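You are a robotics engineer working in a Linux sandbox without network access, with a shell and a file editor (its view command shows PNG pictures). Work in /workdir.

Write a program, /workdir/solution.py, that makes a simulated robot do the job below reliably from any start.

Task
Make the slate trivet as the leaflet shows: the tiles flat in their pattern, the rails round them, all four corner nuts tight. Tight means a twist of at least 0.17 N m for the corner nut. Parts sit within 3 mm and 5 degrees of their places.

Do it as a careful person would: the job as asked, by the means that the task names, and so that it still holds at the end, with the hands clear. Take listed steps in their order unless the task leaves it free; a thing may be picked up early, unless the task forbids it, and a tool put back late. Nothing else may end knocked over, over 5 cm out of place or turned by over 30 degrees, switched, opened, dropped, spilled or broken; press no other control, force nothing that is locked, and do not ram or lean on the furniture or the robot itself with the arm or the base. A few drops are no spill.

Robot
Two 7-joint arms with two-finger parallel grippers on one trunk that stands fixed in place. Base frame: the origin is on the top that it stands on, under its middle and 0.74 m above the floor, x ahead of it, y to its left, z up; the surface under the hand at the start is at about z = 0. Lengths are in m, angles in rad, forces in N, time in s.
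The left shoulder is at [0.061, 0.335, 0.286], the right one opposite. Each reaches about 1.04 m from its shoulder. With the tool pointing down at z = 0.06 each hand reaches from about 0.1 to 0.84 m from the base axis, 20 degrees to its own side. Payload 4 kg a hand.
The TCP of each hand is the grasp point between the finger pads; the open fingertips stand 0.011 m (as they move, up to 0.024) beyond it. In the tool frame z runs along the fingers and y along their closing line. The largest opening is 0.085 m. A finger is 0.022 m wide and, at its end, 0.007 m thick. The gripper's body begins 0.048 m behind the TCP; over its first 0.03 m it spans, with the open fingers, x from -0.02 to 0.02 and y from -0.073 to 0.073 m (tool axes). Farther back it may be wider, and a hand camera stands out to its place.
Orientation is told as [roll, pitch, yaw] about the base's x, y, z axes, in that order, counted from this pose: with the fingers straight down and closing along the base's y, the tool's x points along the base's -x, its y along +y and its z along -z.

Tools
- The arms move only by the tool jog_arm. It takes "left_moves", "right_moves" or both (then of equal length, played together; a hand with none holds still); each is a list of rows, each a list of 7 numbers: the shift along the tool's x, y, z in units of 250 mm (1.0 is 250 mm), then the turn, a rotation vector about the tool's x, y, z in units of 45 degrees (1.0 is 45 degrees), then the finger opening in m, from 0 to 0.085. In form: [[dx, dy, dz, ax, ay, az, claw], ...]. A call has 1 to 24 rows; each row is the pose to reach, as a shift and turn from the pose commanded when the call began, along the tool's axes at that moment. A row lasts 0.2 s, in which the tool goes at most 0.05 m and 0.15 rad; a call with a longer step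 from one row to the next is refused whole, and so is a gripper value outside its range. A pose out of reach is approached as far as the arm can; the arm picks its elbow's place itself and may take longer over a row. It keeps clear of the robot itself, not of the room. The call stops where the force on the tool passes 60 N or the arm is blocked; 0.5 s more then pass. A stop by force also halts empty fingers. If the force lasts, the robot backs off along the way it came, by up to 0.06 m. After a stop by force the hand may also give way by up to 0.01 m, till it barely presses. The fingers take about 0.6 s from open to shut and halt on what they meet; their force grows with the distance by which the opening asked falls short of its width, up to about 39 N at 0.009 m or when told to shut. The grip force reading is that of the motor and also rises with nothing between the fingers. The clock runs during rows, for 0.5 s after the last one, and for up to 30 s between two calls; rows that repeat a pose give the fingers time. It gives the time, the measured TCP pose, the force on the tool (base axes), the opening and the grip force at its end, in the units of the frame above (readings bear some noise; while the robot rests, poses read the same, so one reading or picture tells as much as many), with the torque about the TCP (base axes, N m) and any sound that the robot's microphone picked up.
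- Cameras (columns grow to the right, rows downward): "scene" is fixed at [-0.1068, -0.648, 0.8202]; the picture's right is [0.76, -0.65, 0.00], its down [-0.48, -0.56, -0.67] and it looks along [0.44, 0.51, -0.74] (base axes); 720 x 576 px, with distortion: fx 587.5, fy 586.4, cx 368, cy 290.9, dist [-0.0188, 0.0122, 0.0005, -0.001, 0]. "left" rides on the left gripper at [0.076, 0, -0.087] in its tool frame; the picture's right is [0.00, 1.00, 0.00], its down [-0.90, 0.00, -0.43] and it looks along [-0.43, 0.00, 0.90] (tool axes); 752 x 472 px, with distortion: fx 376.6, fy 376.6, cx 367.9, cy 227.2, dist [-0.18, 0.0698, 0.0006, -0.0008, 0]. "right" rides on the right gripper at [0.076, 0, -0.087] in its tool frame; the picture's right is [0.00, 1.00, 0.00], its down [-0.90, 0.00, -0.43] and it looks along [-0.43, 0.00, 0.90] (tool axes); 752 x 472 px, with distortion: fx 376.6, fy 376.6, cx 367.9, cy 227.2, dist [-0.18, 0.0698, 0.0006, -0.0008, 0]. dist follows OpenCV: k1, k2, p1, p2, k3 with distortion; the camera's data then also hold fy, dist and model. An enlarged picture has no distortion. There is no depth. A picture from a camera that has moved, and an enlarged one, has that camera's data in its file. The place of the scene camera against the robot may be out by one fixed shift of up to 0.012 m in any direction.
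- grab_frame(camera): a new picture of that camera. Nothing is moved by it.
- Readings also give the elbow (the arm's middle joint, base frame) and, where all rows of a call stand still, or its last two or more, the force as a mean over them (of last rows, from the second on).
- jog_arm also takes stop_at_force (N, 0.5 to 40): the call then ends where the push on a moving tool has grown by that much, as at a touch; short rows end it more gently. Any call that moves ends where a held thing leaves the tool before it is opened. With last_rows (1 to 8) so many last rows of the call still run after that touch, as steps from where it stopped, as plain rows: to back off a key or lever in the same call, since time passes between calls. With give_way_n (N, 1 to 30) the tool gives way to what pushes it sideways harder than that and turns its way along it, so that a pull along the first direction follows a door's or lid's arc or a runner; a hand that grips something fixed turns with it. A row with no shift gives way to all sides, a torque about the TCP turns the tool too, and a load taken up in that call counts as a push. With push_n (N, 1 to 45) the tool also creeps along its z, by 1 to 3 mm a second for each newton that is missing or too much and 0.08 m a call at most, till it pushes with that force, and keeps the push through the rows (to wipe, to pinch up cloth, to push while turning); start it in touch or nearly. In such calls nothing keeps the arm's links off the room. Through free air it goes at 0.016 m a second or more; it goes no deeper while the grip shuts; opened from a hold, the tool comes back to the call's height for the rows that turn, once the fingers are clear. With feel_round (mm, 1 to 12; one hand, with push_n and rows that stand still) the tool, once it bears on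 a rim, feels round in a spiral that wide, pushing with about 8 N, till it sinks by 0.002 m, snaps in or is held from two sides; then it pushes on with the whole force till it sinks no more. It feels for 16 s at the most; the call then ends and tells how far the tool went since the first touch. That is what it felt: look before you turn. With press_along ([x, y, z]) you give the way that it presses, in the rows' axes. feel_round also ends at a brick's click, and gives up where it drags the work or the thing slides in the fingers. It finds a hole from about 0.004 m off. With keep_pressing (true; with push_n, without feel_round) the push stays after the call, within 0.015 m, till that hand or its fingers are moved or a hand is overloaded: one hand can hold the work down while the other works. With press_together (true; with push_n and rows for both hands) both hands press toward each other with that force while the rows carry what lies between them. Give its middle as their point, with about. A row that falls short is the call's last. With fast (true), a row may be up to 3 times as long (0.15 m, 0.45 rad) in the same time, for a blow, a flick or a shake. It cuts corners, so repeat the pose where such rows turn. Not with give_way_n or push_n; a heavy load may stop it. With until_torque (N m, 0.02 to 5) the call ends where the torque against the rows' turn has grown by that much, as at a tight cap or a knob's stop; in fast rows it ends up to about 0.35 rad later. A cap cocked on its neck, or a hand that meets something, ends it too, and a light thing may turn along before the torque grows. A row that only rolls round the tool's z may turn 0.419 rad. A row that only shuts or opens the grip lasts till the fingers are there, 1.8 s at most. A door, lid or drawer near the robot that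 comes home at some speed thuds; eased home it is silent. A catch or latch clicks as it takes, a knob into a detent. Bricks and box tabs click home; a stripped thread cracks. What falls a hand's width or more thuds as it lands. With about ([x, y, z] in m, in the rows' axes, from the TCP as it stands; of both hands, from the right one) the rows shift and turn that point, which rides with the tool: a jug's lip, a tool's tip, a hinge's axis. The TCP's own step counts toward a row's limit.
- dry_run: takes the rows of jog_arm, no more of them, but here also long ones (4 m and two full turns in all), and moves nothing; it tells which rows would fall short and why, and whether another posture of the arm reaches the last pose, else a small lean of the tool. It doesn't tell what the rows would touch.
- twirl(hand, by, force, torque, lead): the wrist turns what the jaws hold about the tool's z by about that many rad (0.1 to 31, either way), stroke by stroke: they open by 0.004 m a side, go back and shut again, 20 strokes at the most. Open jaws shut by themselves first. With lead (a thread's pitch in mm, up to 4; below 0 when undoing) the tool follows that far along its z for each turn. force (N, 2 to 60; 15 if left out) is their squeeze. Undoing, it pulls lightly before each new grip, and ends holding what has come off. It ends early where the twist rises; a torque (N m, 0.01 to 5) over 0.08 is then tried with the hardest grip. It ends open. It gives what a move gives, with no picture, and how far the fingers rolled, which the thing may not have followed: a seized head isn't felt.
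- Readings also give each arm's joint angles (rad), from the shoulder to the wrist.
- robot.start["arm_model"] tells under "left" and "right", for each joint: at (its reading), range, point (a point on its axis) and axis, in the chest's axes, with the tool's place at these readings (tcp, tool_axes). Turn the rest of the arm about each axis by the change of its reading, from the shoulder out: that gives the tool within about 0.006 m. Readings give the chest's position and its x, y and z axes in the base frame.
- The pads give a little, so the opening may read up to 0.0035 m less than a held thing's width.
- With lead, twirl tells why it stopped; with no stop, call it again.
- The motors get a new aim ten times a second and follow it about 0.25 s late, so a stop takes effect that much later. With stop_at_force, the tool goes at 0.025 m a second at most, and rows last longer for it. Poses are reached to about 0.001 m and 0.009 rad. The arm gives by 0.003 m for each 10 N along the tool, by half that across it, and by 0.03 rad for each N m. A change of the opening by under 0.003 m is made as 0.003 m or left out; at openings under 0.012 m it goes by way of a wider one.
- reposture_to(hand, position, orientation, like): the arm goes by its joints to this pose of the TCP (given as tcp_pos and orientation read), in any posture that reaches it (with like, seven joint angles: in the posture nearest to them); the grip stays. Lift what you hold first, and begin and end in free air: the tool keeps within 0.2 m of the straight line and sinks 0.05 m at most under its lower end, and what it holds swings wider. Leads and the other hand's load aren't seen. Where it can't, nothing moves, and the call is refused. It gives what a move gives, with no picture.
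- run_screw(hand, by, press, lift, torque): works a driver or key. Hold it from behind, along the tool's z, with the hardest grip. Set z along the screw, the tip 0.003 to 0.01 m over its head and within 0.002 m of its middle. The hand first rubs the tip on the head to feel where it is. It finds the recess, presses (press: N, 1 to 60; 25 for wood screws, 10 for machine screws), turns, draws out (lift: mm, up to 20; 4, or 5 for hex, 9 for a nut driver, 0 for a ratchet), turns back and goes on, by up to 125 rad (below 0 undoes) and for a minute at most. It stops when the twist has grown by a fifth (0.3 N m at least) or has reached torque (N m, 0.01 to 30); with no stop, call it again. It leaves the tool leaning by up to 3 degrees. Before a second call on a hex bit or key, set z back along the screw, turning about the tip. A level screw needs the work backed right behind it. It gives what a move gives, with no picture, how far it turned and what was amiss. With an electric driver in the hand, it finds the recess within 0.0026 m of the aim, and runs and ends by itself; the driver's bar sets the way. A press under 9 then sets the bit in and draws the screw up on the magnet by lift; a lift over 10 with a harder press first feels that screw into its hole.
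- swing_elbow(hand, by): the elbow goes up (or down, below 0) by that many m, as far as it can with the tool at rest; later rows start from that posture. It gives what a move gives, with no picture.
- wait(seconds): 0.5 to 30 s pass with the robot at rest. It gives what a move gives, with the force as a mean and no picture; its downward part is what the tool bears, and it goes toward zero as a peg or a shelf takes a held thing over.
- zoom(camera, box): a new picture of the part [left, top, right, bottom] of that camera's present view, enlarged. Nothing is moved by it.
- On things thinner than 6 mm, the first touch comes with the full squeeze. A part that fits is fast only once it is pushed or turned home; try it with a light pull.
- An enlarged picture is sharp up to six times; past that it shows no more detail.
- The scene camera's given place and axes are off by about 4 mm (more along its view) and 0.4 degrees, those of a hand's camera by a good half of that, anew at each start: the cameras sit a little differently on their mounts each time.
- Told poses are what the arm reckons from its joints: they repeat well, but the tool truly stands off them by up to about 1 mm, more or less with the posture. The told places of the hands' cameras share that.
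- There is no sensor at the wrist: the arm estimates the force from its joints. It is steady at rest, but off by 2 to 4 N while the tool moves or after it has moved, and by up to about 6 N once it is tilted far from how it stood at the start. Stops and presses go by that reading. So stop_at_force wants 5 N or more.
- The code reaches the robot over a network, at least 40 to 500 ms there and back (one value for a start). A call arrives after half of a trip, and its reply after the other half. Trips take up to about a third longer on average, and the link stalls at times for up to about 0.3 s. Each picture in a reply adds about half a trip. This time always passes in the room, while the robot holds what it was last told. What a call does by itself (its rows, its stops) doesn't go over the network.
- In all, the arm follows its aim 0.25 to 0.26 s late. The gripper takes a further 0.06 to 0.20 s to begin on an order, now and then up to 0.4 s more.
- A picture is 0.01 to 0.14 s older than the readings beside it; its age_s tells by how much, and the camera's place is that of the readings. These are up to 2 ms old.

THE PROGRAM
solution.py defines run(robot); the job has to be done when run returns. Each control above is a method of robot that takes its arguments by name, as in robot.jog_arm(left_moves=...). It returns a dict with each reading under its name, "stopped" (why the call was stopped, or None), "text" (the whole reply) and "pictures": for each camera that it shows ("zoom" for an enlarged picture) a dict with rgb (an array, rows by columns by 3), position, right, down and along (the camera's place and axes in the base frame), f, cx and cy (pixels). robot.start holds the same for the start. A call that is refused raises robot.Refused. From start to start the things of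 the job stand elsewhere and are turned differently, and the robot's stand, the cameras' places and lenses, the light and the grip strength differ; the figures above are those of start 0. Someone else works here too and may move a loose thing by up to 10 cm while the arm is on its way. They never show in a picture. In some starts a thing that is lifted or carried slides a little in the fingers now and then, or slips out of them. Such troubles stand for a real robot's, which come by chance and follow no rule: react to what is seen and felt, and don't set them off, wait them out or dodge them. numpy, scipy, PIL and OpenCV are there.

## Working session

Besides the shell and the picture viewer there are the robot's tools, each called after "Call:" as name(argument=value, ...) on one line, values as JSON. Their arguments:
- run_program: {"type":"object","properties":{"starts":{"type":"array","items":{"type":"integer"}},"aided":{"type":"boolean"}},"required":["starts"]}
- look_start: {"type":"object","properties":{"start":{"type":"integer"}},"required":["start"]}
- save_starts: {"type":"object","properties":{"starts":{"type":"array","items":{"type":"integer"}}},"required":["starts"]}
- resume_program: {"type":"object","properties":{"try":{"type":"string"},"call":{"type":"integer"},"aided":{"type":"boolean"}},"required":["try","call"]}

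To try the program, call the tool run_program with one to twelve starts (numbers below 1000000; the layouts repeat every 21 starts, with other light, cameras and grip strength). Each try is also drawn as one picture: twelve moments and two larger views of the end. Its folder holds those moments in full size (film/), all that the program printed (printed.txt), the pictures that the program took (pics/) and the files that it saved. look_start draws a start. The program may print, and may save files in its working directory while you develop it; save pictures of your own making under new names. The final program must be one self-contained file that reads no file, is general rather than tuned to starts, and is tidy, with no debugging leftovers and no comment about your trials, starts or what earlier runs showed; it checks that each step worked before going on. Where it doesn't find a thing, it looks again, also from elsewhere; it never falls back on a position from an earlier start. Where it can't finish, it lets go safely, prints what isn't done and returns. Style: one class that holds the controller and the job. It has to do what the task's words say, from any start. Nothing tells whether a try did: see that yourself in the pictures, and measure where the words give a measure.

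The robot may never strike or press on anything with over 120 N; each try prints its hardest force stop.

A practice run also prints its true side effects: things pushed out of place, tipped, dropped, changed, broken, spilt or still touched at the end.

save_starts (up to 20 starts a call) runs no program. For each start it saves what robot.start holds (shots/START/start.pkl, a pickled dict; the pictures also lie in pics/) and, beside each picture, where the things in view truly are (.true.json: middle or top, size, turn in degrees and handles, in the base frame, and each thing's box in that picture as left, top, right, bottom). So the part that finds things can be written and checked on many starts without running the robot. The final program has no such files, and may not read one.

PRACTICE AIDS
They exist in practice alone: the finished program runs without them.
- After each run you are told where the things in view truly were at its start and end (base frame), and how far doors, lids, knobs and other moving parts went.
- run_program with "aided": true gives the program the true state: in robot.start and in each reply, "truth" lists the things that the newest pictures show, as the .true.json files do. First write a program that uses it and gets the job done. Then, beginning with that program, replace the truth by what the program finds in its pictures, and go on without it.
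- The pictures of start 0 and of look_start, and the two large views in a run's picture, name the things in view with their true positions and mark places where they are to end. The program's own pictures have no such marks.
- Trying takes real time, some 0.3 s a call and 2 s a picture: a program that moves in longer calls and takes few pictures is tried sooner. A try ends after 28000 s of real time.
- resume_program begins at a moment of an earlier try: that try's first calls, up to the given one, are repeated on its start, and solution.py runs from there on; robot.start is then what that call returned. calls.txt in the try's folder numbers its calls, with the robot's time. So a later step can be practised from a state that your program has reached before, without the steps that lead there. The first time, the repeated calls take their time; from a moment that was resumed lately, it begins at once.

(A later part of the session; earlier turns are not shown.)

```bash
cd /workdir; ls -la . src tmp | head -100; wc -l src/*; cat src/a_head.py
```

```text
.:
total 52
drwxr-xr-x  8 agent agent 4096 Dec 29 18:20 .
drwxr-xr-x 22 root  root  4096 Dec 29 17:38 ..
-rw-r--r--  1 agent agent 1893 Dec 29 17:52 lib0.py
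-rw-r--r--  1 agent agent 4466 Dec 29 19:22 lib1.py
-rw-r--r--  1 agent agent 1619 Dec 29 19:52 lib2.py
drwxr-xr-x  2 agent agent 4096 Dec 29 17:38 pics
drwxr-xr-x 16 agent agent 4096 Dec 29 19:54 runs
drwxr-xr-x 28 agent agent 4096 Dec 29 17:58 shots
-rw-r--r--  1 agent agent 1123 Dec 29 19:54 solution.py
drwxr-xr-x  2 agent agent 4096 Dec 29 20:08 src
drwxr-xr-x  3 agent agent 4096 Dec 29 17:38 start0
drwxr-xr-x  2 agent agent 4096 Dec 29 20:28 tmp

src:
total 48
drwxr-xr-x 2 agent agent  4096 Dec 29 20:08 .
drwxr-xr-x 8 agent agent  4096 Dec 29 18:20 ..
-rw-r--r-- 1 agent agent 10123 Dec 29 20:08 a_head.py
-rw-r--r-- 1 agent agent 10174 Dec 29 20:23 b_vision.py
-rw-r--r-- 1 agent agent 11266 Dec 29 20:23 c_find.py
-rw-r--r-- 1 agent agent  3183 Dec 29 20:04 d_arm.py

tmp:
total 41196
drwxr-xr-x 2 agent agent     4096 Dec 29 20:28 .
drwxr-xr-x 8 agent agent     4096 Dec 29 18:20 ..
-rw-r--r-- 1 agent agent  3649848 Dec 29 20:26 a.png
-rw-r--r-- 1 agent agent  2784621 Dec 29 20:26 b.png
-rw-r--r-- 1 agent agent     4474 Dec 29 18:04 ba.py
-rw-r--r-- 1 agent agent  4131995 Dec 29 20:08 c.png
-rw-r--r-- 1 agent agent     1774 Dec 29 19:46 col.py
-rw-r--r-- 1 agent agent     1248 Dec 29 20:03 col2.py
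-rw-r--r-- 1 agent agent     2733 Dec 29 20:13 dev.py
-rw-r--r-- 1 agent agent     2016 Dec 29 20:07 f1.py
-rw-r--r-- 1 agent agent      898 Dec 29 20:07 f2.py
-rw-r--r-- 1 agent agent     2076 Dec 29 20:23 f3.py
-rw-r--r-- 1 agent agent     1281 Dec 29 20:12 f4.py
-rw-r--r-- 1 agent agent     1789 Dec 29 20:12 f5.py
-rw-r--r-- 1 agent agent      695 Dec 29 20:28 g1.py
-rw-r--r-- 1 agent agent     1866 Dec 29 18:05 geo.py
-rw-r--r-- 1 agent agent    69513 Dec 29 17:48 lay.png
-rw-r--r-- 1 agent agent     1421 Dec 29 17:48 lay.py
-rw-r--r-- 1 agent agent     1786 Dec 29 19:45 leaf.pkl
-rw-r--r-- 1 agent agent      904 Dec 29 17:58 leaf.py
-rw-r--r-- 1 agent agent     2259 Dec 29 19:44 leaf2.py
-rw-r--r-- 1 agent agent     1063 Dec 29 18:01 mast.py
-rw-r--r-- 1 agent agent      621 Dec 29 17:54 mos.py
-rw-r--r-- 1 agent agent      533 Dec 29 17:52 mount.py
-rw-r--r-- 1 agent agent      457 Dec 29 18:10 mount1.pkl
-rw-r--r-- 1 agent agent 25992359 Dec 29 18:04 obs.pkl
-rw-r--r-- 1 agent agent    12706 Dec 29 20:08 room.pkl
-rw-r--r-- 1 agent agent      727 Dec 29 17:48 sheet.py
-rw-r--r-- 1 agent agent  3198964 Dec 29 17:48 sheet0.png
-rw-r--r-- 1 agent agent  2219200 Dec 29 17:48 sheet1.png
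-rw-r--r-- 1 agent agent     1441 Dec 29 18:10 t1.py
-rw-r--r-- 1 agent agent     1484 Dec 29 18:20 t2.py
-rw-r--r-- 1 agent agent     1867 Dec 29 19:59 t3.py
-rw-r--r-- 1 agent agent      326 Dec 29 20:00 v1.py
-rw-r--r-- 1 agent agent      512 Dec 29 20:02 v2.py
  235 src/a_head.py
  183 src/b_vision.py
  197 src/c_find.py
   56 src/d_arm.py
  671 total
"""Assemble the slate trivet of the leaflet with two arms and their hand cameras."""
import itertools
from types import SimpleNamespace as Item

import cv2
import numpy as np
from scipy import ndimage
from scipy.optimize import least_squares
from scipy.spatial.transform import Rotation

HANDS = ("left", "right")
TURN = 2 * np.pi

# The kit (m). Board axes: x along its length, origin in the middle of its top.
BOARD_LENGTH, BOARD_WIDTH, BOARD_HEIGHT = 0.276, 0.192, 0.020
FIELD_X, FIELD_Y = 0.112, 0.070
STUD_X, STUD_Y, STUD_HEIGHT, STUD_RADIUS = 0.125, 0.083, 0.029, 0.003
TILE_HEIGHT, TILE_INSET = 0.012, 0.0007
RAIL_WIDTH, RAIL_HEIGHT, LAP_LENGTH, HOLE_RADIUS = 0.026, 0.016, 0.0275, 0.0037
NUT_RADIUS, NUT_HEIGHT = 0.0125, 0.012
BEVEL = 0.00015
PAGE_WIDTH, PAGE_HEIGHT, PAGE_LEAN, STAND_DEPTH = 0.420, 0.306, 0.51, 0.2
PAGE_DRAWINGS = list(itertools.product((-0.134, 0, 0.134), (0.046, 0.131, 0.218)))

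# The robot (m, rad).
WIDE_OPEN = 0.085
UPPER_ARM, FOREARM, HAND_LENGTH = 0.4208, 0.3143, 0.310
TOOL_DOWN = np.diag([-1.0, 1.0, -1.0, 1.0])


# ---------------------------------------------------------------- poses

def pose(x=0.0, y=0.0, z=0.0, yaw=0.0):
    c, s = np.cos(yaw), np.sin(yaw)
    return np.array([[c, -s, 0, x], [s, c, 0, y], [0, 0, 1, z], [0, 0, 0, 1.0]])


def screw(six):
    """The pose with this shift and rotation vector."""
    out = np.eye(4)
    out[:3, :3] = Rotation.from_rotvec(six[3:]).as_matrix()
    out[:3, 3] = six[:3]
    return out


def unscrew(frame):
    return np.r_[frame[:3, 3], Rotation.from_matrix(frame[:3, :3]).as_rotvec()]


def inverse(frame):
    out = np.eye(4)
    out[:3, :3] = frame[:3, :3].T
    out[:3, 3] = -frame[:3, :3].T @ frame[:3, 3]
    return out


def carry(frame, points):
    return np.asarray(points) @ frame[:3, :3].T + frame[:3, 3]


def heading(frame):
    return np.arctan2(frame[1, 0], frame[0, 0])


def wrap(angle, period=TURN):
    return (angle + period / 2) % period - period / 2


def unit(vectors):
    return vectors / np.maximum(np.linalg.norm(vectors, axis=-1, keepdims=True), 1e-12)


def levelled(frame, z=None):
    return pose(frame[0, 3], frame[1, 3], frame[2, 3] if z is None else z, heading(frame))


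def raised(frame, by):
    return pose(z=by) @ frame


def slope(frame):
    """Angle between a frame's z axis and the vertical line."""
    return np.arccos(min(1.0, abs(frame[2, 2])))


# ---------------------------------------------------------------- shapes

EDGE, LINE, RIM = 0, 1, 2
UP, DOWN = np.array([0, 0, 1.0]), np.array([0, 0, -1.0])


def rectangle(x0, x1, y0, y1):
    return np.array([[x0, y0], [x1, y0], [x1, y1], [x0, y1]], float)


def circle(x, y, radius, corners):
    angles = np.arange(corners) * TURN / corners
    return np.c_[x + radius * np.cos(angles), y + radius * np.sin(angles)]


def prism(outline, bottom, top):
    """A convex solid over a counter-clockwise outline, with its bounding planes."""
    along = unit(np.roll(outline, -1, 0) - outline)
    outward = np.c_[along[:, 1], -along[:, 0], np.zeros(len(along))]
    normals = np.vstack([outward, [0, 0, 1], [0, 0, -1]])
    offsets = np.r_[(outward[:, :2] * outline).sum(1), top, -bottom]
    corners = np.vstack([np.c_[outline, np.full(len(outline), z)] for z in (bottom, top)])
    return Item(outline=outline, bottom=bottom, top=top, normals=normals, offsets=offsets, corners=corners)


def placed(solid, frame):
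    normals = solid.normals @ frame[:3, :3].T
    return Item(normals=normals, offsets=solid.offsets + normals @ frame[:3, 3], corners=carry(frame, solid.corners))


def outside(solid, points):
    """How far points are outside a convex solid at least (below 0 inside)."""
    return (points @ solid.normals.T - solid.offsets).max(-1)


def hides(solid, points, eye, grow=0.0):
    """Which lines of sight from the points to the eye pass through the solid."""
    near = points @ solid.normals.T - solid.offsets - grow
    far = solid.normals @ eye - solid.offsets - grow
    crossing = near / np.where(np.abs(near - far) < 1e-12, 1e-12, near - far)
    enter = np.where((near > 0) & (far <= 0), crossing, 0).max(1)
    leave = np.where((near <= 0) & (far > 0), crossing, 1).min(1)
    return (enter < leave) & ~((near > 0) & (far > 0)).any(1)


def strokes(a, b, spacing, face, other, role, trim=0.0012):
    """Short pieces of the edge a-b between two faces: middle, direction, half length, normals, role."""
    a, b = np.array([a, b], float) - BEVEL * (face + other) * (role == EDGE)
    length = np.linalg.norm(b - a)
    trim = min(trim, 0.15 * length)
    count = max(1, int(round((length - 2 * trim) / spacing)))
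    half = (length - 2 * trim) / count / 2
    along = (b - a) / length
    return [np.r_[a + along * (trim + (2 * k + 1) * half), along, half, face, other, role] for k in range(count)]


def shape(solids, spacing, extra=(), uprights=True):
    """Solids together with the pieces of their edges that lie on the outside."""
    rows = []
    for solid in solids:
        count = len(solid.outline)
        own = []
        for k in range(count):
            a, b, side = solid.outline[k], solid.outline[(k + 1) % count], solid.normals[k]
            own += strokes([*a, solid.top], [*b, solid.top], spacing, UP, side, EDGE)
            own += strokes([*a, solid.bottom], [*b, solid.bottom], spacing, DOWN, side, EDGE)
            if uprights:
                own += strokes([*b, solid.bottom], [*b, solid.top], 0.02, solid.normals[(k + 1) % count], side, EDGE)
        rows += [row for row in own if all(outside(other, row[:3]) > 2 * BEVEL for other in solids if other is not solid)]
    widest = max(solids, key=lambda solid: np.ptp(solid.outline[:, 0]))
    return Item(solids=solids, edges=np.array(rows + list(extra)), outline=widest.outline, top=solids[-1].top,
                body=prism(widest.outline, solids[0].bottom, solids[-1].top))


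def rim(x, y, z, radius):
    ring = circle(x, y, radius / np.cos(np.pi / 12), 12)
    return [row for a, b in zip(ring, np.roll(ring, -1, 0)) for row in strokes([*a, z], [*b, z], 1, UP, UP, RIM, 0.0003)]


def rail_shape(length, lap_on_top):
    half, side, middle = length / 2, RAIL_WIDTH / 2, length / 2 - LAP_LENGTH
    low, high = (0, RAIL_HEIGHT / 2), (RAIL_HEIGHT / 2, RAIL_HEIGHT)
    whole, inner = rectangle(-half, half, -side, side), rectangle(-middle, middle, -side, side)
    solids = [prism(inner if lap_on_top else whole, *low), prism(whole if lap_on_top else inner, *high)]
    top = RAIL_HEIGHT if lap_on_top else RAIL_HEIGHT / 2
    return shape(solids, 0.007, rim(half - side, 0, top, HOLE_RADIUS) + rim(side - half, 0, top, HOLE_RADIUS))


def board_shape():
    a, h = FIELD_Y, FIELD_Y / 2
    lines = [((a, 0), (h, h)), ((h, h), (0, a)), ((0, a), (-h, h)), ((-h, h), (-a, 0)), ((0, 0), (h, h)),
             ((0, 0), (-h, h)), ((a, 0), (a, a)), ((a, 0), (a, -a)), ((a, 0), (FIELD_X, 0))]
    marks = [row for sign in (1, -1) for p, q in np.array(lines) * sign
             for row in strokes([*p, 0], [*q, 0], 0.007, UP, UP, LINE, 0.004)]
    slab = prism(rectangle(-BOARD_LENGTH / 2, BOARD_LENGTH / 2, -BOARD_WIDTH / 2, BOARD_WIDTH / 2), -0.013, 0)
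    return shape([slab], 0.010, marks)


def page_shape():
    xs, ys = np.linspace(-0.201, 0.201, 4), np.linspace(0.007, 0.2735, 4)
    lines = [((x, ys[0]), (x, ys[-1])) for x in xs] + [((xs[0], y), (xs[-1], y)) for y in ys]
    return Item(solids=[], edges=np.array([row for p, q in lines for row in strokes([*p, 0], [*q, 0], 0.02, UP, UP, LINE)]))


SQUARE_HALF = FIELD_Y / np.sqrt(8) - TILE_INSET
END_HALF_X, END_HALF_Y = (FIELD_X - FIELD_Y) / 2 - TILE_INSET, FIELD_Y / 2 - TILE_INSET
CORNER_LEG, CORNER_CLIP = FIELD_Y - TILE_INSET * (2 + np.sqrt(2)), 0.004
CORNER_MIDDLE = CORNER_LEG / 3
CORNER_OUTLINE = np.array([[CORNER_CLIP, 0], [CORNER_LEG - CORNER_CLIP, 0], [CORNER_LEG - CORNER_CLIP, CORNER_CLIP],
                           [CORNER_CLIP, CORNER_LEG - CORNER_CLIP], [0, CORNER_LEG - CORNER_CLIP],
                           [0, CORNER_CLIP]]) - CORNER_MIDDLE
SQUARE = shape([prism(rectangle(-SQUARE_HALF, SQUARE_HALF, -SQUARE_HALF, SQUARE_HALF), 0, TILE_HEIGHT)], 0.006)
END = shape([prism(rectangle(-END_HALF_X, END_HALF_X, -END_HALF_Y, END_HALF_Y), 0, TILE_HEIGHT)], 0.006)
CORNER = shape([prism(CORNER_OUTLINE, 0, TILE_HEIGHT)], 0.006)
NUT = shape([prism(circle(0, 0, NUT_RADIUS, 24), 0, NUT_HEIGHT)], 1, rim(0, 0, NUT_HEIGHT, 0.0034), uprights=False)
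BOARD, PAGE = board_shape(), page_shape()
STUDS = [prism(circle(x, y, STUD_RADIUS, 8), 0, STUD_HEIGHT) for x in (STUD_X, -STUD_X) for y in (STUD_Y, -STUD_Y)]
PAGE_MOUNTING = screw([0, 0, 0.003, np.pi / 2 - PAGE_LEAN, 0, 0])
LEAFLET = placed(prism(np.array([[0, 0], [STAND_DEPTH, 0], PAGE_HEIGHT * PAGE_MOUNTING[1:3, 1]]),
                       -PAGE_WIDTH / 2, PAGE_WIDTH / 2), np.eye(4)[[2, 0, 1, 3]])
WALL = prism(rectangle(-3, 3, 0, 1), -1, 3)

# Each kind of part: its shape, how many there are, and the turn after which it looks the same.
KINDS = {
    "long rail": Item(shape=rail_shape(BOARD_LENGTH, False), count=2, period=np.pi),
    "short rail": Item(shape=rail_shape(BOARD_WIDTH, True), count=2, period=np.pi),
    "orange tile": Item(shape=SQUARE, count=2, period=np.pi / 2),
    "green tile": Item(shape=SQUARE, count=2, period=np.pi / 2),
    "beige tile": Item(shape=CORNER, count=4, period=TURN),
    "grey tile": Item(shape=END, count=2, period=np.pi),
    "black tile": Item(shape=END, count=2, period=np.pi),
    "nut": Item(shape=NUT, count=4, period=0.0),
}


def tip_length(opening):
    """How far the fingertips stand beyond the TCP: they swing on links."""
    return 0.0243 - 0.0574 * (1 - np.sqrt(1 - (opening / 0.1148 - 0.1) ** 2))


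def finger_solids(opening):
    """Pad and holder of each finger, in tool axes."""
    tip, solids = tip_length(opening), []
    for sign in (1, -1):
        for half, inner, outer, front in ((0.011, 0, 0.007, tip), (0.0072, 0.007, 0.0132, tip - 0.006)):
            y0, y1 = sorted((sign * (opening / 2 + inner), sign * (opening / 2 + outer)))
            solids.append(prism(rectangle(-half, half, y0, y1), tip - 0.038, front))
    return solids
```

```bash
cd /workdir; cat src/b_vision.py
```

```text
# ---------------------------------------------------------------- pictures

# Tones are the logs of brightness, of red over blue and of red over green.
TONE_MIX = np.array([[1 / 3, 1, 1], [1 / 3, 0, -1], [1 / 3, -1, 0]], np.float32)
STEP = 0.5


def make_view(picture, frame=None):
    """A picture with its camera."""
    if frame is None:
        frame = np.eye(4)
        axes = np.array([picture["right"], picture["down"], picture["along"]], float).T
        frame[:3, :3] = Rotation.from_matrix(axes).as_matrix()
        frame[:3, 3] = picture["position"]
    rgb = np.asarray(picture["rgb"], np.float32) + 12
    return Item(light=rgb ** 1.8, tones=np.log(rgb) @ TONE_MIX, frame=frame, blocked=np.zeros(rgb.shape[:2], np.uint8),
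                focal=np.array([picture["f"], picture.get("fy", picture["f"])], float),
                centre=np.array([picture["cx"], picture["cy"]], float),
                dist=np.array(picture.get("dist", np.zeros(5)), float))


def project(view, points):
    """Pixels of points given in the base frame; what is behind the camera lands far outside."""
    local = (points - view.frame[:3, 3]) @ view.frame[:3, :3]
    depth = np.maximum(local[..., 2], 1e-3)
    x, y = np.clip(local[..., 0] / depth, -4, 4), np.clip(local[..., 1] / depth, -4, 4)
    k1, k2, p1, p2, k3 = view.dist
    rr = x * x + y * y
    held = np.minimum(rr, 2.2)
    radial = 1 + held * (k1 + held * (k2 + held * k3))
    bent = np.stack([x * radial + 2 * p1 * x * y + p2 * (rr + 2 * x * x),
                     y * radial + p1 * (rr + 2 * y * y) + 2 * p2 * x * y], -1)
    return np.where(local[..., 2:] > 1e-3, bent * view.focal + view.centre, -1e4)


def on_level(view, pixels, z):
    """Where the rays through these pixels meet the level z."""
    matrix = np.array([[view.focal[0], 0, view.centre[0]], [0, view.focal[1], view.centre[1]], [0, 0, 1]])
    flat = cv2.undistortPointsIter(np.asarray(pixels, float).reshape(-1, 1, 2), matrix, view.dist, None, None,
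                                   (3, 30, 1e-8)).reshape(-1, 2)
    rays = np.c_[flat, np.ones(len(flat))] @ view.frame[:3, :3].T
    return view.frame[:3, 3] + rays * ((z - view.frame[2, 3]) / np.minimum(rays[:, 2], -1e-3))[:, None]


def in_sight(view, pixels, border=4):
    height, width = view.blocked.shape
    x, y = pixels[..., 0], pixels[..., 1]
    inside = (x >= border) & (x < width - border) & (y >= border) & (y < height - border)
    return inside & (view.blocked[np.clip(y, 0, height - 1).astype(int), np.clip(x, 0, width - 1).astype(int)] == 0)


def sample(image, pixels):
    grid = pixels.reshape(pixels.shape[0], -1, 2).astype(np.float32)
    values = cv2.remap(image, grid, None, cv2.INTER_LINEAR, borderMode=cv2.BORDER_REPLICATE)
    return values.reshape(*pixels.shape[:-1], *image.shape[2:])


def block_out(view, corners, grow=0):
    """Mark the convex hull of these points as hidden."""
    ahead = (corners - view.frame[:3, 3]) @ view.frame[:3, 2] > 0.01
    if ahead.sum() >= 3:
        hull = cv2.convexHull(project(view, corners[ahead]).round().astype(np.int32))
        cv2.fillConvexPoly(view.blocked, hull, 1)
        if grow:
            cv2.polylines(view.blocked, [hull], True, 1, 2 * grow)


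def block_fingers(view, tool, opening):
    grow = int(round(view.focal[0] / 110))
    for solid in finger_solids(opening):
        block_out(view, carry(tool, solid.corners), grow)
    root = tip_length(opening) - 0.036
    for sign in (1, -1):
        links = [(opening / 2 - 0.002, root), (opening / 2 + 0.030, root - 0.002), (0.074, -0.05), (0.0, -0.05)]
        block_out(view, carry(tool, [(x, sign * y, z) for y, z in links for x in (-0.018, 0.018)]), grow)


def visible_edges(view, model, frame, blockers):
    """The pieces of a model's edges that the camera sees, which of them form its outline, and what share of it."""
    eye = carry(inverse(frame), view.frame[:3, 3])
    edges = model.edges
    sight = unit(eye - edges[:, :3])
    first, second = (sight * edges[:, 7:10]).sum(1), (sight * edges[:, 10:13]).sum(1)
    outline = (first > 0) != (second > 0)
    keep = outline | (np.minimum(first, second) > 0.12)
    keep &= np.abs((sight * edges[:, 3:6]).sum(1)) < 0.9
    for solid in model.solids:
        keep &= ~hides(solid, edges[:, :3], eye, -2 * BEVEL)
    outline |= edges[:, 13] != EDGE
    facing = max(1, (keep & outline).sum())
    for sign in (-1, 1):
        ends = carry(frame, edges[:, :3] + sign * edges[:, 3:6] * edges[:, 6:7])
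        keep &= in_sight(view, project(view, ends))
        for solid in blockers:
            keep &= ~hides(solid, ends, view.frame[:3, 3], 0.0004)
    return edges[keep], outline[keep], (keep & outline).sum() / facing


def edge_pixels(view, edges, frame):
    """Nine pixels along each piece of edge, and its normal in the picture."""
    spread = np.linspace(-1, 1, 9)[None, :, None]
    pixels = project(view, carry(frame, edges[:, None, :3] + spread * (edges[:, 3:6] * edges[:, 6:7])[:, None]))
    along = unit(pixels[:, -1] - pixels[:, 0])
    return pixels, np.c_[-along[:, 1], along[:, 0]]


def edge_responses(view, edges, pixels, normals, reach):
    """The contrast found across each piece of edge at each offset."""
    pad, count = 8, int(np.ceil(reach / STEP))
    offsets = np.arange(-count - pad, count + pad + 1) * STEP
    spots = pixels[:, None] + offsets[None, :, None, None] * normals[:, None, None]
    profile = sample(view.light, spots).mean(2)
    level = ndimage.uniform_filter1d(ndimage.maximum_filter1d(profile, 2 * pad + 1, axis=1), 3, axis=1)
    slopes = ndimage.gaussian_filter1d(profile, 1.5, axis=1, order=1) / level
    steps = 4 * np.linalg.norm(slopes @ TONE_MIX * (1, 1.6, 2.2), axis=2)
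    lines = 14 * (ndimage.gaussian_filter1d(profile, 2.0, axis=1, order=2) / level).mean(2)
    response = np.where(edges[:, 13:] == LINE, np.maximum(lines, 0), steps) * in_sight(view, spots[:, :, 4], 1)
    return offsets[pad:-pad], response[:, pad:-pad]


def best_match(jacobian, strengths, offsets, slack, finest):
    """The change of pose that lays most edge pieces on found edges, by a search from coarse to fine."""
    dice, index = np.random.default_rng(0), np.arange(len(jacobian))
    changes = np.vstack([np.zeros(6), dice.normal(size=(1500, 6)) * slack])
    width = max(finest, offsets[-1] / 6)
    while True:
        span = int(np.ceil(1.5 * width / STEP))
        dome = -0.4 * (np.arange(-span, span + 1) * STEP / width) ** 2
        near = ndimage.grey_dilation(strengths, structure=dome[None], mode="constant").clip(0)
        near[:, [0, -1]] = 0
        bins = np.clip((changes @ jacobian.T - offsets[0]) / STEP + 0.5, 0, len(offsets) - 1).astype(int)
        score = near[index, bins].sum(1) - 0.15 * ((changes / slack) ** 2).sum(1)
        changes = changes[np.argsort(-score)[:50]]
        if width <= finest:
            return changes[0]
        scaled = jacobian * slack / (0.6 * width)
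        spread = np.linalg.cholesky(np.linalg.inv(scaled.T @ scaled / len(scaled) + 4 * np.eye(6)))
        changes = np.vstack([changes, changes.repeat(30, 0) + dice.normal(size=(1500, 6)) @ spread.T * slack])
        width = max(finest, 0.6 * width)


def fit(view, model, frame, slack, blockers=()):
    """Fit a model to the edges of a picture.

    slack gives, for each shift and turn in the model's own axes, how far the guess may be out.
    The result holds the pose, the share of the outline that was found, and the pose's uncertainty.
    """
    slack, start = np.maximum(np.array(slack, float), 1e-7), frame
    finest = max(0.7, 0.00025 * view.focal[0] / np.linalg.norm(frame[:3, 3] - view.frame[:3, 3]))
    for stage, leeway in enumerate((slack, slack / 4, slack * 0)):
        edges, outline, whole = visible_edges(view, model, frame, blockers)
        if outline.sum() < 4:
            return Item(frame=start, share=0.0, whole=0.0, seen=0, doubt=slack)
        pixels, normals = edge_pixels(view, edges, frame)
        nudges = [project(view, carry(frame @ screw(1e-5 * axis), edges[:, :3])) for axis in np.eye(6)]
        jacobian = np.stack([((nudged - pixels[:, 4]) * normals).sum(1) / 1e-5 for nudged in nudges], 1)
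        reach = min(70, 2.2 * np.linalg.norm(jacobian * leeway, axis=1).max() + 3 * finest)
        offsets, response = edge_responses(view, edges, pixels, normals, reach)
        peaks = np.where(response >= ndimage.maximum_filter1d(response, 3), response, 0)
        strengths = peaks ** 2 / (peaks ** 2 + 0.1 ** 2) * np.where(outline, 1.0, 0.4)[:, None]
        if stage < 2:
            frame = frame @ screw(best_match(jacobian, strengths, offsets, leeway, finest))
    drift, change, index = unscrew(inverse(start) @ frame), np.zeros(6), np.arange(len(edges))
    for _ in range(6):
        nearness = np.exp(-0.5 * ((offsets - (jacobian @ change)[:, None]) / finest) ** 2)
        best = np.clip((strengths * nearness).argmax(1), 1, len(offsets) - 2)
        before, peak, after = (response[index, best + k] for k in (-1, 0, 1))
        found = offsets[best] + STEP * np.clip(0.5 * (before - after) / np.minimum(before - 2 * peak + after, -1e-6), -1, 1)
        miss = (found - jacobian @ change) / finest
        weight = strengths[index, best] / (1 + miss ** 2) ** 2 / finest ** 2
        normal = jacobian.T @ (weight[:, None] * jacobian) + np.diag(1 / slack ** 2)
        change = np.linalg.solve(normal, jacobian.T @ (weight * found) - drift / slack ** 2)
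    good = (np.abs(miss) < 1.6) & (peaks[index, best] > 0.06)
    return Item(frame=frame @ screw(change), share=good[outline].mean(), whole=whole, seen=int(outline.sum()), edges=edges,
                good=good, outline=outline, normals=normals, pixels=pixels[:, 4] + normals * found[:, None],
                doubt=np.sqrt(np.diag(np.linalg.inv(normal))))


def misses(view, result, frame):
    """By how many millimetres the edges found in a fit miss the model, were it at this pose."""
    points = carry(frame, result.edges[result.good, :3])
    across = ((project(view, points) - result.pixels[result.good]) * result.normals[result.good]).sum(1)
    return 1000 * across * np.linalg.norm(points - view.frame[:3, 3], axis=1) / view.focal[0]
```

```bash
cd /workdir; cat src/c_find.py; cat src/d_arm.py
```

```text
# ---------------------------------------------------------------- finding things

# Lowest and highest tones of each thing against the bare table.
COLOURS = {name: np.array(ranges).T for name, ranges in {
    "table": [(-0.5, 0.25), (-0.08, 0.1), (-0.05, 0.05)],
    "board": [(-0.65, -0.1), (0.36, 0.68), (0.12, 0.28)],
    "long rail": [(-1.6, -0.3), (0.25, 0.95), (0.22, 0.65)],
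    "short rail": [(-1.6, -0.3), (0.25, 0.95), (0.22, 0.65)],
    "orange tile": [(-0.85, -0.25), (0.55, 1.1), (0.29, 0.52)],
    "green tile": [(-1.2, -0.15), (-0.2, 0.05), (-0.35, -0.11)],
    "beige tile": [(-0.6, 0.05), (0.14, 0.31), (0.02, 0.13)],
    "grey tile": [(-0.62, -0.2), (-0.18, -0.045), (-0.05, 0.03)],
    "black tile": [(-2.2, -0.72), (-0.15, 0.08), (-0.05, 0.07)],
    "nut": [(-1.7, 0.5), (0.3, 1.5), (-0.05, 0.38)],
}.items()}


def likeness(name, tones):
    low, high = COLOURS[name]
    return np.clip(np.minimum(tones - low, high - tones) / (0.2, 0.065, 0.05) + 1, 0, 1).min(-1)


def table_tint(view):
    """The tones of the bare table: the least warm of the bright colours in the picture."""
    tones = view.tones[::4, ::4][view.blocked[::4, ::4] == 0]
    tones = tones[tones[:, 0] > np.percentile(tones[:, 0], 95) - 0.4]
    return np.median(tones[np.abs(tones[:, 1] - np.percentile(tones[:, 1], 15)) < 0.08], 0)


def lighting(tones):
    """How bright the bare table would be where the table or the board shows these tones."""
    return tones[..., 0] + 0.35 * np.clip(tones[..., 1] / 0.5, 0, 1)


def chart(view, z, middle, radius, cell):
    """A picture laid out on the level z as seen from straight above, in tones against the table."""
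    steps = np.arange(-radius, radius, cell)
    points = np.dstack(np.meshgrid(middle[0] + steps, middle[1] + steps, [z]))
    pixels = project(view, points)
    seen = in_sight(view, pixels) & (unit(view.frame[:3, 3] - points)[..., 2] > 0.3)
    tones = sample(cv2.GaussianBlur(view.tones, (0, 0), 0.8), pixels) - view.tint.astype(np.float32)
    window = np.ones((2 * int(0.04 / cell) + 1,) * 2, np.uint8)
    light = cv2.dilate(np.where(seen, lighting(tones), -9).astype(np.float32), window)
    light = cv2.erode(np.where(seen, light, 9).astype(np.float32), window)
    bare = (seen & (np.abs(tones[..., 1]) < 0.1) & (tones[..., 0] > light - 0.1)).astype(np.float32)
    size = (int(0.12 / cell),) * 2
    tones[..., 1:] -= cv2.blur(tones[..., 1:] * bare[..., None], size) / (cv2.blur(bare, size)[..., None] + 0.05)
    tones[..., 0] -= np.maximum(light, -1.0)
    return Item(points=points, tones=tones, seen=seen, cell=cell)


def best_places(plan, evidence, model, period, band, least):
    """Poses, best first, where the evidence fills a model's outline and is lacking round it."""
    size = np.linalg.norm(model.outline, axis=1).max()
    steps = np.arange(-int((size + band) / plan.cell) - 1, int((size + band) / plan.cell) + 2) * plan.cell
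    grid, column = np.dstack(np.meshgrid(steps, steps, [0.0])), prism(model.outline, -1, 1)
    yaws = np.linspace(0, period, max(1, int(period * size / (0.7 * band))), endpoint=False)
    best, best_yaw = np.full(evidence.shape, -1.0, np.float32), np.zeros(evidence.shape)
    for yaw in yaws:
        distance = outside(placed(column, pose(yaw=yaw)), grid)
        inner, outer = distance < -0.15 * band, (distance > 0.3 * band) & (distance < 1.2 * band)
        kernel = (inner / inner.sum() - outer / outer.sum()).astype(np.float32)
        score = cv2.filter2D(evidence.astype(np.float32), -1, kernel, borderType=cv2.BORDER_CONSTANT)
        best_yaw[score > best] = yaw
        best = np.maximum(best, score)
    peaks = np.argwhere((best > least) & (best >= ndimage.maximum_filter(best, int(0.025 / plan.cell))))
    peaks = sorted(map(tuple, peaks), key=lambda peak: -best[peak])
    return [pose(*plan.points[peak][:2], 0, best_yaw[peak]) for peak in peaks[:8]]


def colour_fit(view, name, frame):
    """How well a part's top has its colour, how far that runs on past a side, and how bare its surroundings are."""
    model = KINDS[name].shape
    outline, normals = model.outline, model.body.normals[:-2, :2]
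    middles = (outline + np.roll(outline, -1, 0)) / 2

    def tones_at(points, z):
        pixels = project(view, carry(frame, np.c_[points, np.full(len(points), z)]))
        return sample(view.tones, pixels[None])[0] - view.tint, in_sight(view, pixels)

    ring, seen = tones_at(np.vstack([p + d * normals for p in (outline, middles) for d in (0.014, 0.024)]), 0)
    top, shown = tones_at(np.vstack([f * p for p in (outline, middles) for f in (0.45, 0.6, 0.75)]), model.top)
    if seen.sum() < 4 or shown.sum() < 4:
        return 0.0, 1.0, 0.0
    white = np.array([np.percentile(lighting(ring[seen]), 70), 0, 0])
    bare = np.maximum(likeness("table", ring[seen] - white), likeness("board", ring[seen] - white))
    beyond = [tones_at(middles + 0.008 * normals, z) for z in (0, model.top)]
    spill = np.min([likeness(name, tones - white) * visible for tones, visible in beyond], 0)
    return likeness(name, top[shown] - white).mean(), spill.max(), bare.mean() * (white[0] > -0.9)


def find_parts(view, names, middle, radius, level=0.0, blockers=()):
    """The parts of these kinds that lie on a level within a square round the middle."""
    plan, found = chart(view, level + 0.008, middle, radius, 0.002), []
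    for name in names:
        kind = KINDS[name]
        size = np.abs(kind.shape.outline).max()
        slack = (0.003, 0.003, 0.0005, 0, 0, min(0.08, 0.002 / size) if kind.period else 0)
        for guess in best_places(plan, likeness(name, plan.tones) * plan.seen, kind.shape, kind.period, 0.009, 0.42):
            result = fit(view, kind.shape, raised(guess, level), slack, blockers)
            match, spill, bare = colour_fit(view, name, result.frame)
            merit = result.share * result.whole * match * min(1.0, bare / 0.8) * (1 - 0.5 * spill)
            if result.share > 0.65 and result.whole > 0.85 and merit > 0.5:
                found.append(Item(name=name, frame=levelled(result.frame, level), merit=merit, size=size))
    kept = []
    for part in sorted(found, key=lambda part: -part.merit - 3 * part.size):
        if not any(overlap(part, other) for other in kept):
            kept.append(part)
    return kept


def overlap(part, other):
    """Whether the middle of one of two parts lies within the other."""
    return any(outside(placed(prism(KINDS[a.name].shape.outline, -1, 1), levelled(a.frame)), b.frame[:3, 3]) < 0.003
               for a, b in ((part, other), (other, part)))


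def fit_together(views, model, guess, slack, mounting):
    """Fit a thing that stands on the table to several pictures: its place and how many edges bear it out.

    The model's pose is the place times its mounting.
    """
    spread = np.array([0.01, 0.01, 0.05])
    fits = [(view, fit(view, model, guess @ mounting, slack)) for view in views]
    fits = [(view, result) for view, result in fits if result.share > 0.45]

    def moved(change):
        return guess @ pose(change[0], change[1], 0, change[2])

    def misfit(change):
        rows = [view.trust * misses(view, result, moved(change) @ mounting) for view, result in fits]
        return np.concatenate(rows + [change / spread])

    change = least_squares(misfit, np.zeros(3), x_scale=spread, loss="soft_l1").x
    return moved(change), sum(view.trust * result.share ** 2 * result.seen for view, result in fits)


def find_board(views):
    """The pose of the bare board; None if it isn't seen."""
    plans = [chart(view, BOARD_HEIGHT, (0.35, 0), 0.6, 0.004) for view in views]
    weights = [plan.seen * view.trust for plan, view in zip(plans, views)]
    evidence = sum((2 * likeness("board", plan.tones) - 1) * weight for plan, weight in zip(plans, weights))
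    found = [fit_together(views, BOARD, guess, (0.007, 0.007, 0, 0, 0, 0.04), pose(z=BOARD_HEIGHT))
             for guess in best_places(plans[0], evidence / (sum(weights) + 0.05), BOARD, np.pi, 0.014, 0.6)]
    place, support = max(found, key=lambda pair: pair[1], default=(None, 0))
    return raised(place, BOARD_HEIGHT) if support > 25 else None


def drawing_score(views, stances):
    """For each x, y and yaw of the leaflet, how many drawings on white paper are seen where they should be."""
    cell = [(0, 0), (0.02, 0.01), (-0.02, 0.01), (0.02, -0.01), (-0.02, -0.01),
            (0.058, -0.02), (-0.058, -0.02), (0.058, 0.005), (-0.058, 0.005)]
    right, back, up = carry(PAGE_MOUNTING, [(x + dx, y + dy, 0) for x, y in PAGE_DRAWINGS for dx, dy in cell]).T
    x, y, yaw = stances.T[:, :, None]
    points = np.stack([x + right * np.cos(yaw) - back * np.sin(yaw), y + right * np.sin(yaw) + back * np.cos(yaw),
                       up + 0 * x], -1)
    total = 0
    for view in views:
        pixels = project(view, points).reshape(len(stances), -1, len(cell), 2)
        seen, tones = in_sight(view, pixels), sample(view.tones, pixels) - view.tint
        white = tones[..., 0] - 1.5 * np.abs(tones[..., 1])
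        paper = np.where(seen[..., 5:], white[..., 5:], 1).min(2)
        ink = (np.clip((paper[..., None] - white[..., :5]) / 0.25 - 0.4, -0.5, 1) * seen[..., :5]).mean(2)
        total = total + (np.where(paper > -0.9, ink, -0.3) * seen[..., 5:].mean(2) ** 0.5).sum(1)
    return total


def find_leaflet(views, board):
    """The middle of the leaflet's foot (y toward its back) along a side of the board; None if it isn't seen."""
    dice = np.random.default_rng(0)
    along, back, turn = dice.uniform((-0.25, 0.09, -0.35), (0.25, 0.28, 0.35), (16000, 3)).T
    side = dice.choice([-1, 1], len(along))
    feet = carry(board, np.c_[along, back * side, 0 * along])
    stances = np.c_[feet[:, :2], heading(board) + turn + np.pi * (side < 0)]
    for spread in np.outer((1, 1, 0.5, 0.25), (0.01, 0.01, 0.04)):
        stances = stances[np.argsort(-drawing_score(views, stances))[:100]]
        stances = np.vstack([stances, stances.repeat(20, 0) + dice.normal(size=(2000, 3)) * spread])
    scores = drawing_score(views, stances)
    if scores.max() < 4:
        return None
    x, y, yaw = stances[scores.argmax()]
    return fit_together(views, PAGE, pose(x, y, 0, yaw), (0.007, 0.003, 0.006, 0.008, 0.025, 0.012), PAGE_MOUNTING)[0]


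def find_wall(views, leaflet):
    """The foot of the wall behind the leaflet (y into it), where the bright table ends; None if it isn't seen."""
    turns, depths = np.arange(-0.25, 0.25, 0.008), np.arange(0.12, 0.5, 0.004)
    grid = np.dstack(np.meshgrid(np.arange(-0.7, 0.7, 0.008), depths, [0.0]))
    scores = np.zeros((len(turns), len(depths) - 4))
    for view, (k, turn) in itertools.product(views, enumerate(turns)):
        pixels = project(view, carry(leaflet @ pose(yaw=turn), grid))
        tones, seen = sample(view.tones, pixels) - view.tint, in_sight(view, pixels)
        drop = tones[:-4, :, 0] - np.minimum(tones[3:-1, :, 0], tones[4:, :, 0])
        table = (np.abs(tones[:-4, :, 1]) < 0.15) & (tones[:-4, :, 0] > -1.0)
        scores[k] += (np.clip(drop / 0.25 - 0.6, -0.6, 1) * table * seen[:-4] * seen[4:]).sum(1)
    k, row = np.unravel_index(scores.argmax(), scores.shape)
    return leaflet @ pose(yaw=turns[k]) @ pose(y=depths[row + 2]) if scores.max() > 15 else None
# ---------------------------------------------------------------- the arms

def joint_points(model, chest, angles):
    """A point on each joint's axis, the axes, and the tool's pose at these joint angles."""
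    chain, points, axes = pose(*chest), [], []
    for axis, point, turn in zip(unit(np.array(model["axis"])), model["point"], np.subtract(angles, model["at"])):
        points.append(carry(chain, point))
        axes.append(chain[:3, :3] @ axis)
        chain = chain @ pose(*point) @ screw(np.r_[0, 0, 0, axis * turn]) @ inverse(pose(*point))
    tool = pose(*model["tcp"])
    tool[:3, :3] = Rotation.from_matrix(np.transpose(model["tool_axes"])).as_matrix()
    return np.array(points), np.array(axes), chain @ tool


def beads(a, b, count, radius):
    """Balls (x, y, z, radius) strung from a to b; a and b may be stacks of points."""
    a, b = np.asarray(a, float)[..., None, :], np.asarray(b, float)[..., None, :]
    centres = a + (b - a) * np.linspace(0, 1, count)[:, None]
    return np.concatenate([centres, np.full((*centres.shape[:-1], 1), radius)], -1)


def hand_balls(opening):
    """Balls that cover a gripper and its camera, in tool axes."""
    tip, side = tip_length(opening), opening / 2
    pairs = [(0.006, side + 0.004, tip - 0.005, 0.006), (-0.006, side + 0.004, tip - 0.005, 0.006),
             (0, side + 0.006, tip - 0.022, 0.012), (0, side + 0.018, tip - 0.048, 0.018),
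             (0, 0.044 + 0.25 * side, -0.066, 0.020), (0, 0.02, -0.07, 0.026),
             (0.082, 0.014, -0.098, 0.02), (0.082, 0.036, -0.098, 0.018), (0.055, 0.028, -0.15, 0.024)]
    single = [(0, 0, -0.1, 0.044), (-0.036, 0, -0.1, 0.018)] + [(0, 0, -z, 0.048) for z in (0.14, 0.18, 0.22, 0.26)]
    return np.array(single + [(x, sign * y, z, radius) for x, y, z, radius in pairs for sign in (1, -1)])


def arm_balls(shoulder, elbows, tools, local):
    """Balls that cover an arm, with the balls given in tool axes; elbows and tools are stacks."""
    wrists = tools[:, :3, 3] - HAND_LENGTH * tools[:, :3, 2]
    centres = np.einsum("nij,kj->nki", tools[:, :3, :3], local[:, :3]) + tools[:, None, :3, 3]
    hand = np.concatenate([centres, np.broadcast_to(local[:, 3:], (*centres.shape[:2], 1))], -1)
    return np.concatenate([beads(shoulder, elbows, 8, 0.058)[:, 2:], beads(elbows, wrists, 7, 0.054)[:, 1:], hand], 1)


def stand_balls(shoulders):
    """Balls that cover the columns of the arms and the mast between them."""
    columns = [beads(shoulder * (1, 1, 0), shoulder, 8, 0.054) for shoulder in shoulders]
    mast = [beads((0, 0, 0.01), (0, 0, 0.05), 2, 0.056), beads((0.04, 0, 0.095), (-0.1, 0, 0.095), 5, 0.036),
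            beads((0.02, 0, 0.1), (-0.17, 0, 0.85), 22, 0.03)]
    return np.vstack(columns + mast)


def block_balls(view, balls):
    """Mark what these balls hide."""
    for *centre, radius in balls:
        away = centre - view.frame[:3, 3]
        if np.linalg.norm(away) > 1.2 * radius:
            across = unit(np.cross(away, view.frame[:3, 1]))
            ring = circle(0, 0, radius / np.sqrt(1 - radius ** 2 / (away @ away)), 12)
            block_out(view, centre + ring @ np.array([across, unit(np.cross(away, across))]))
```

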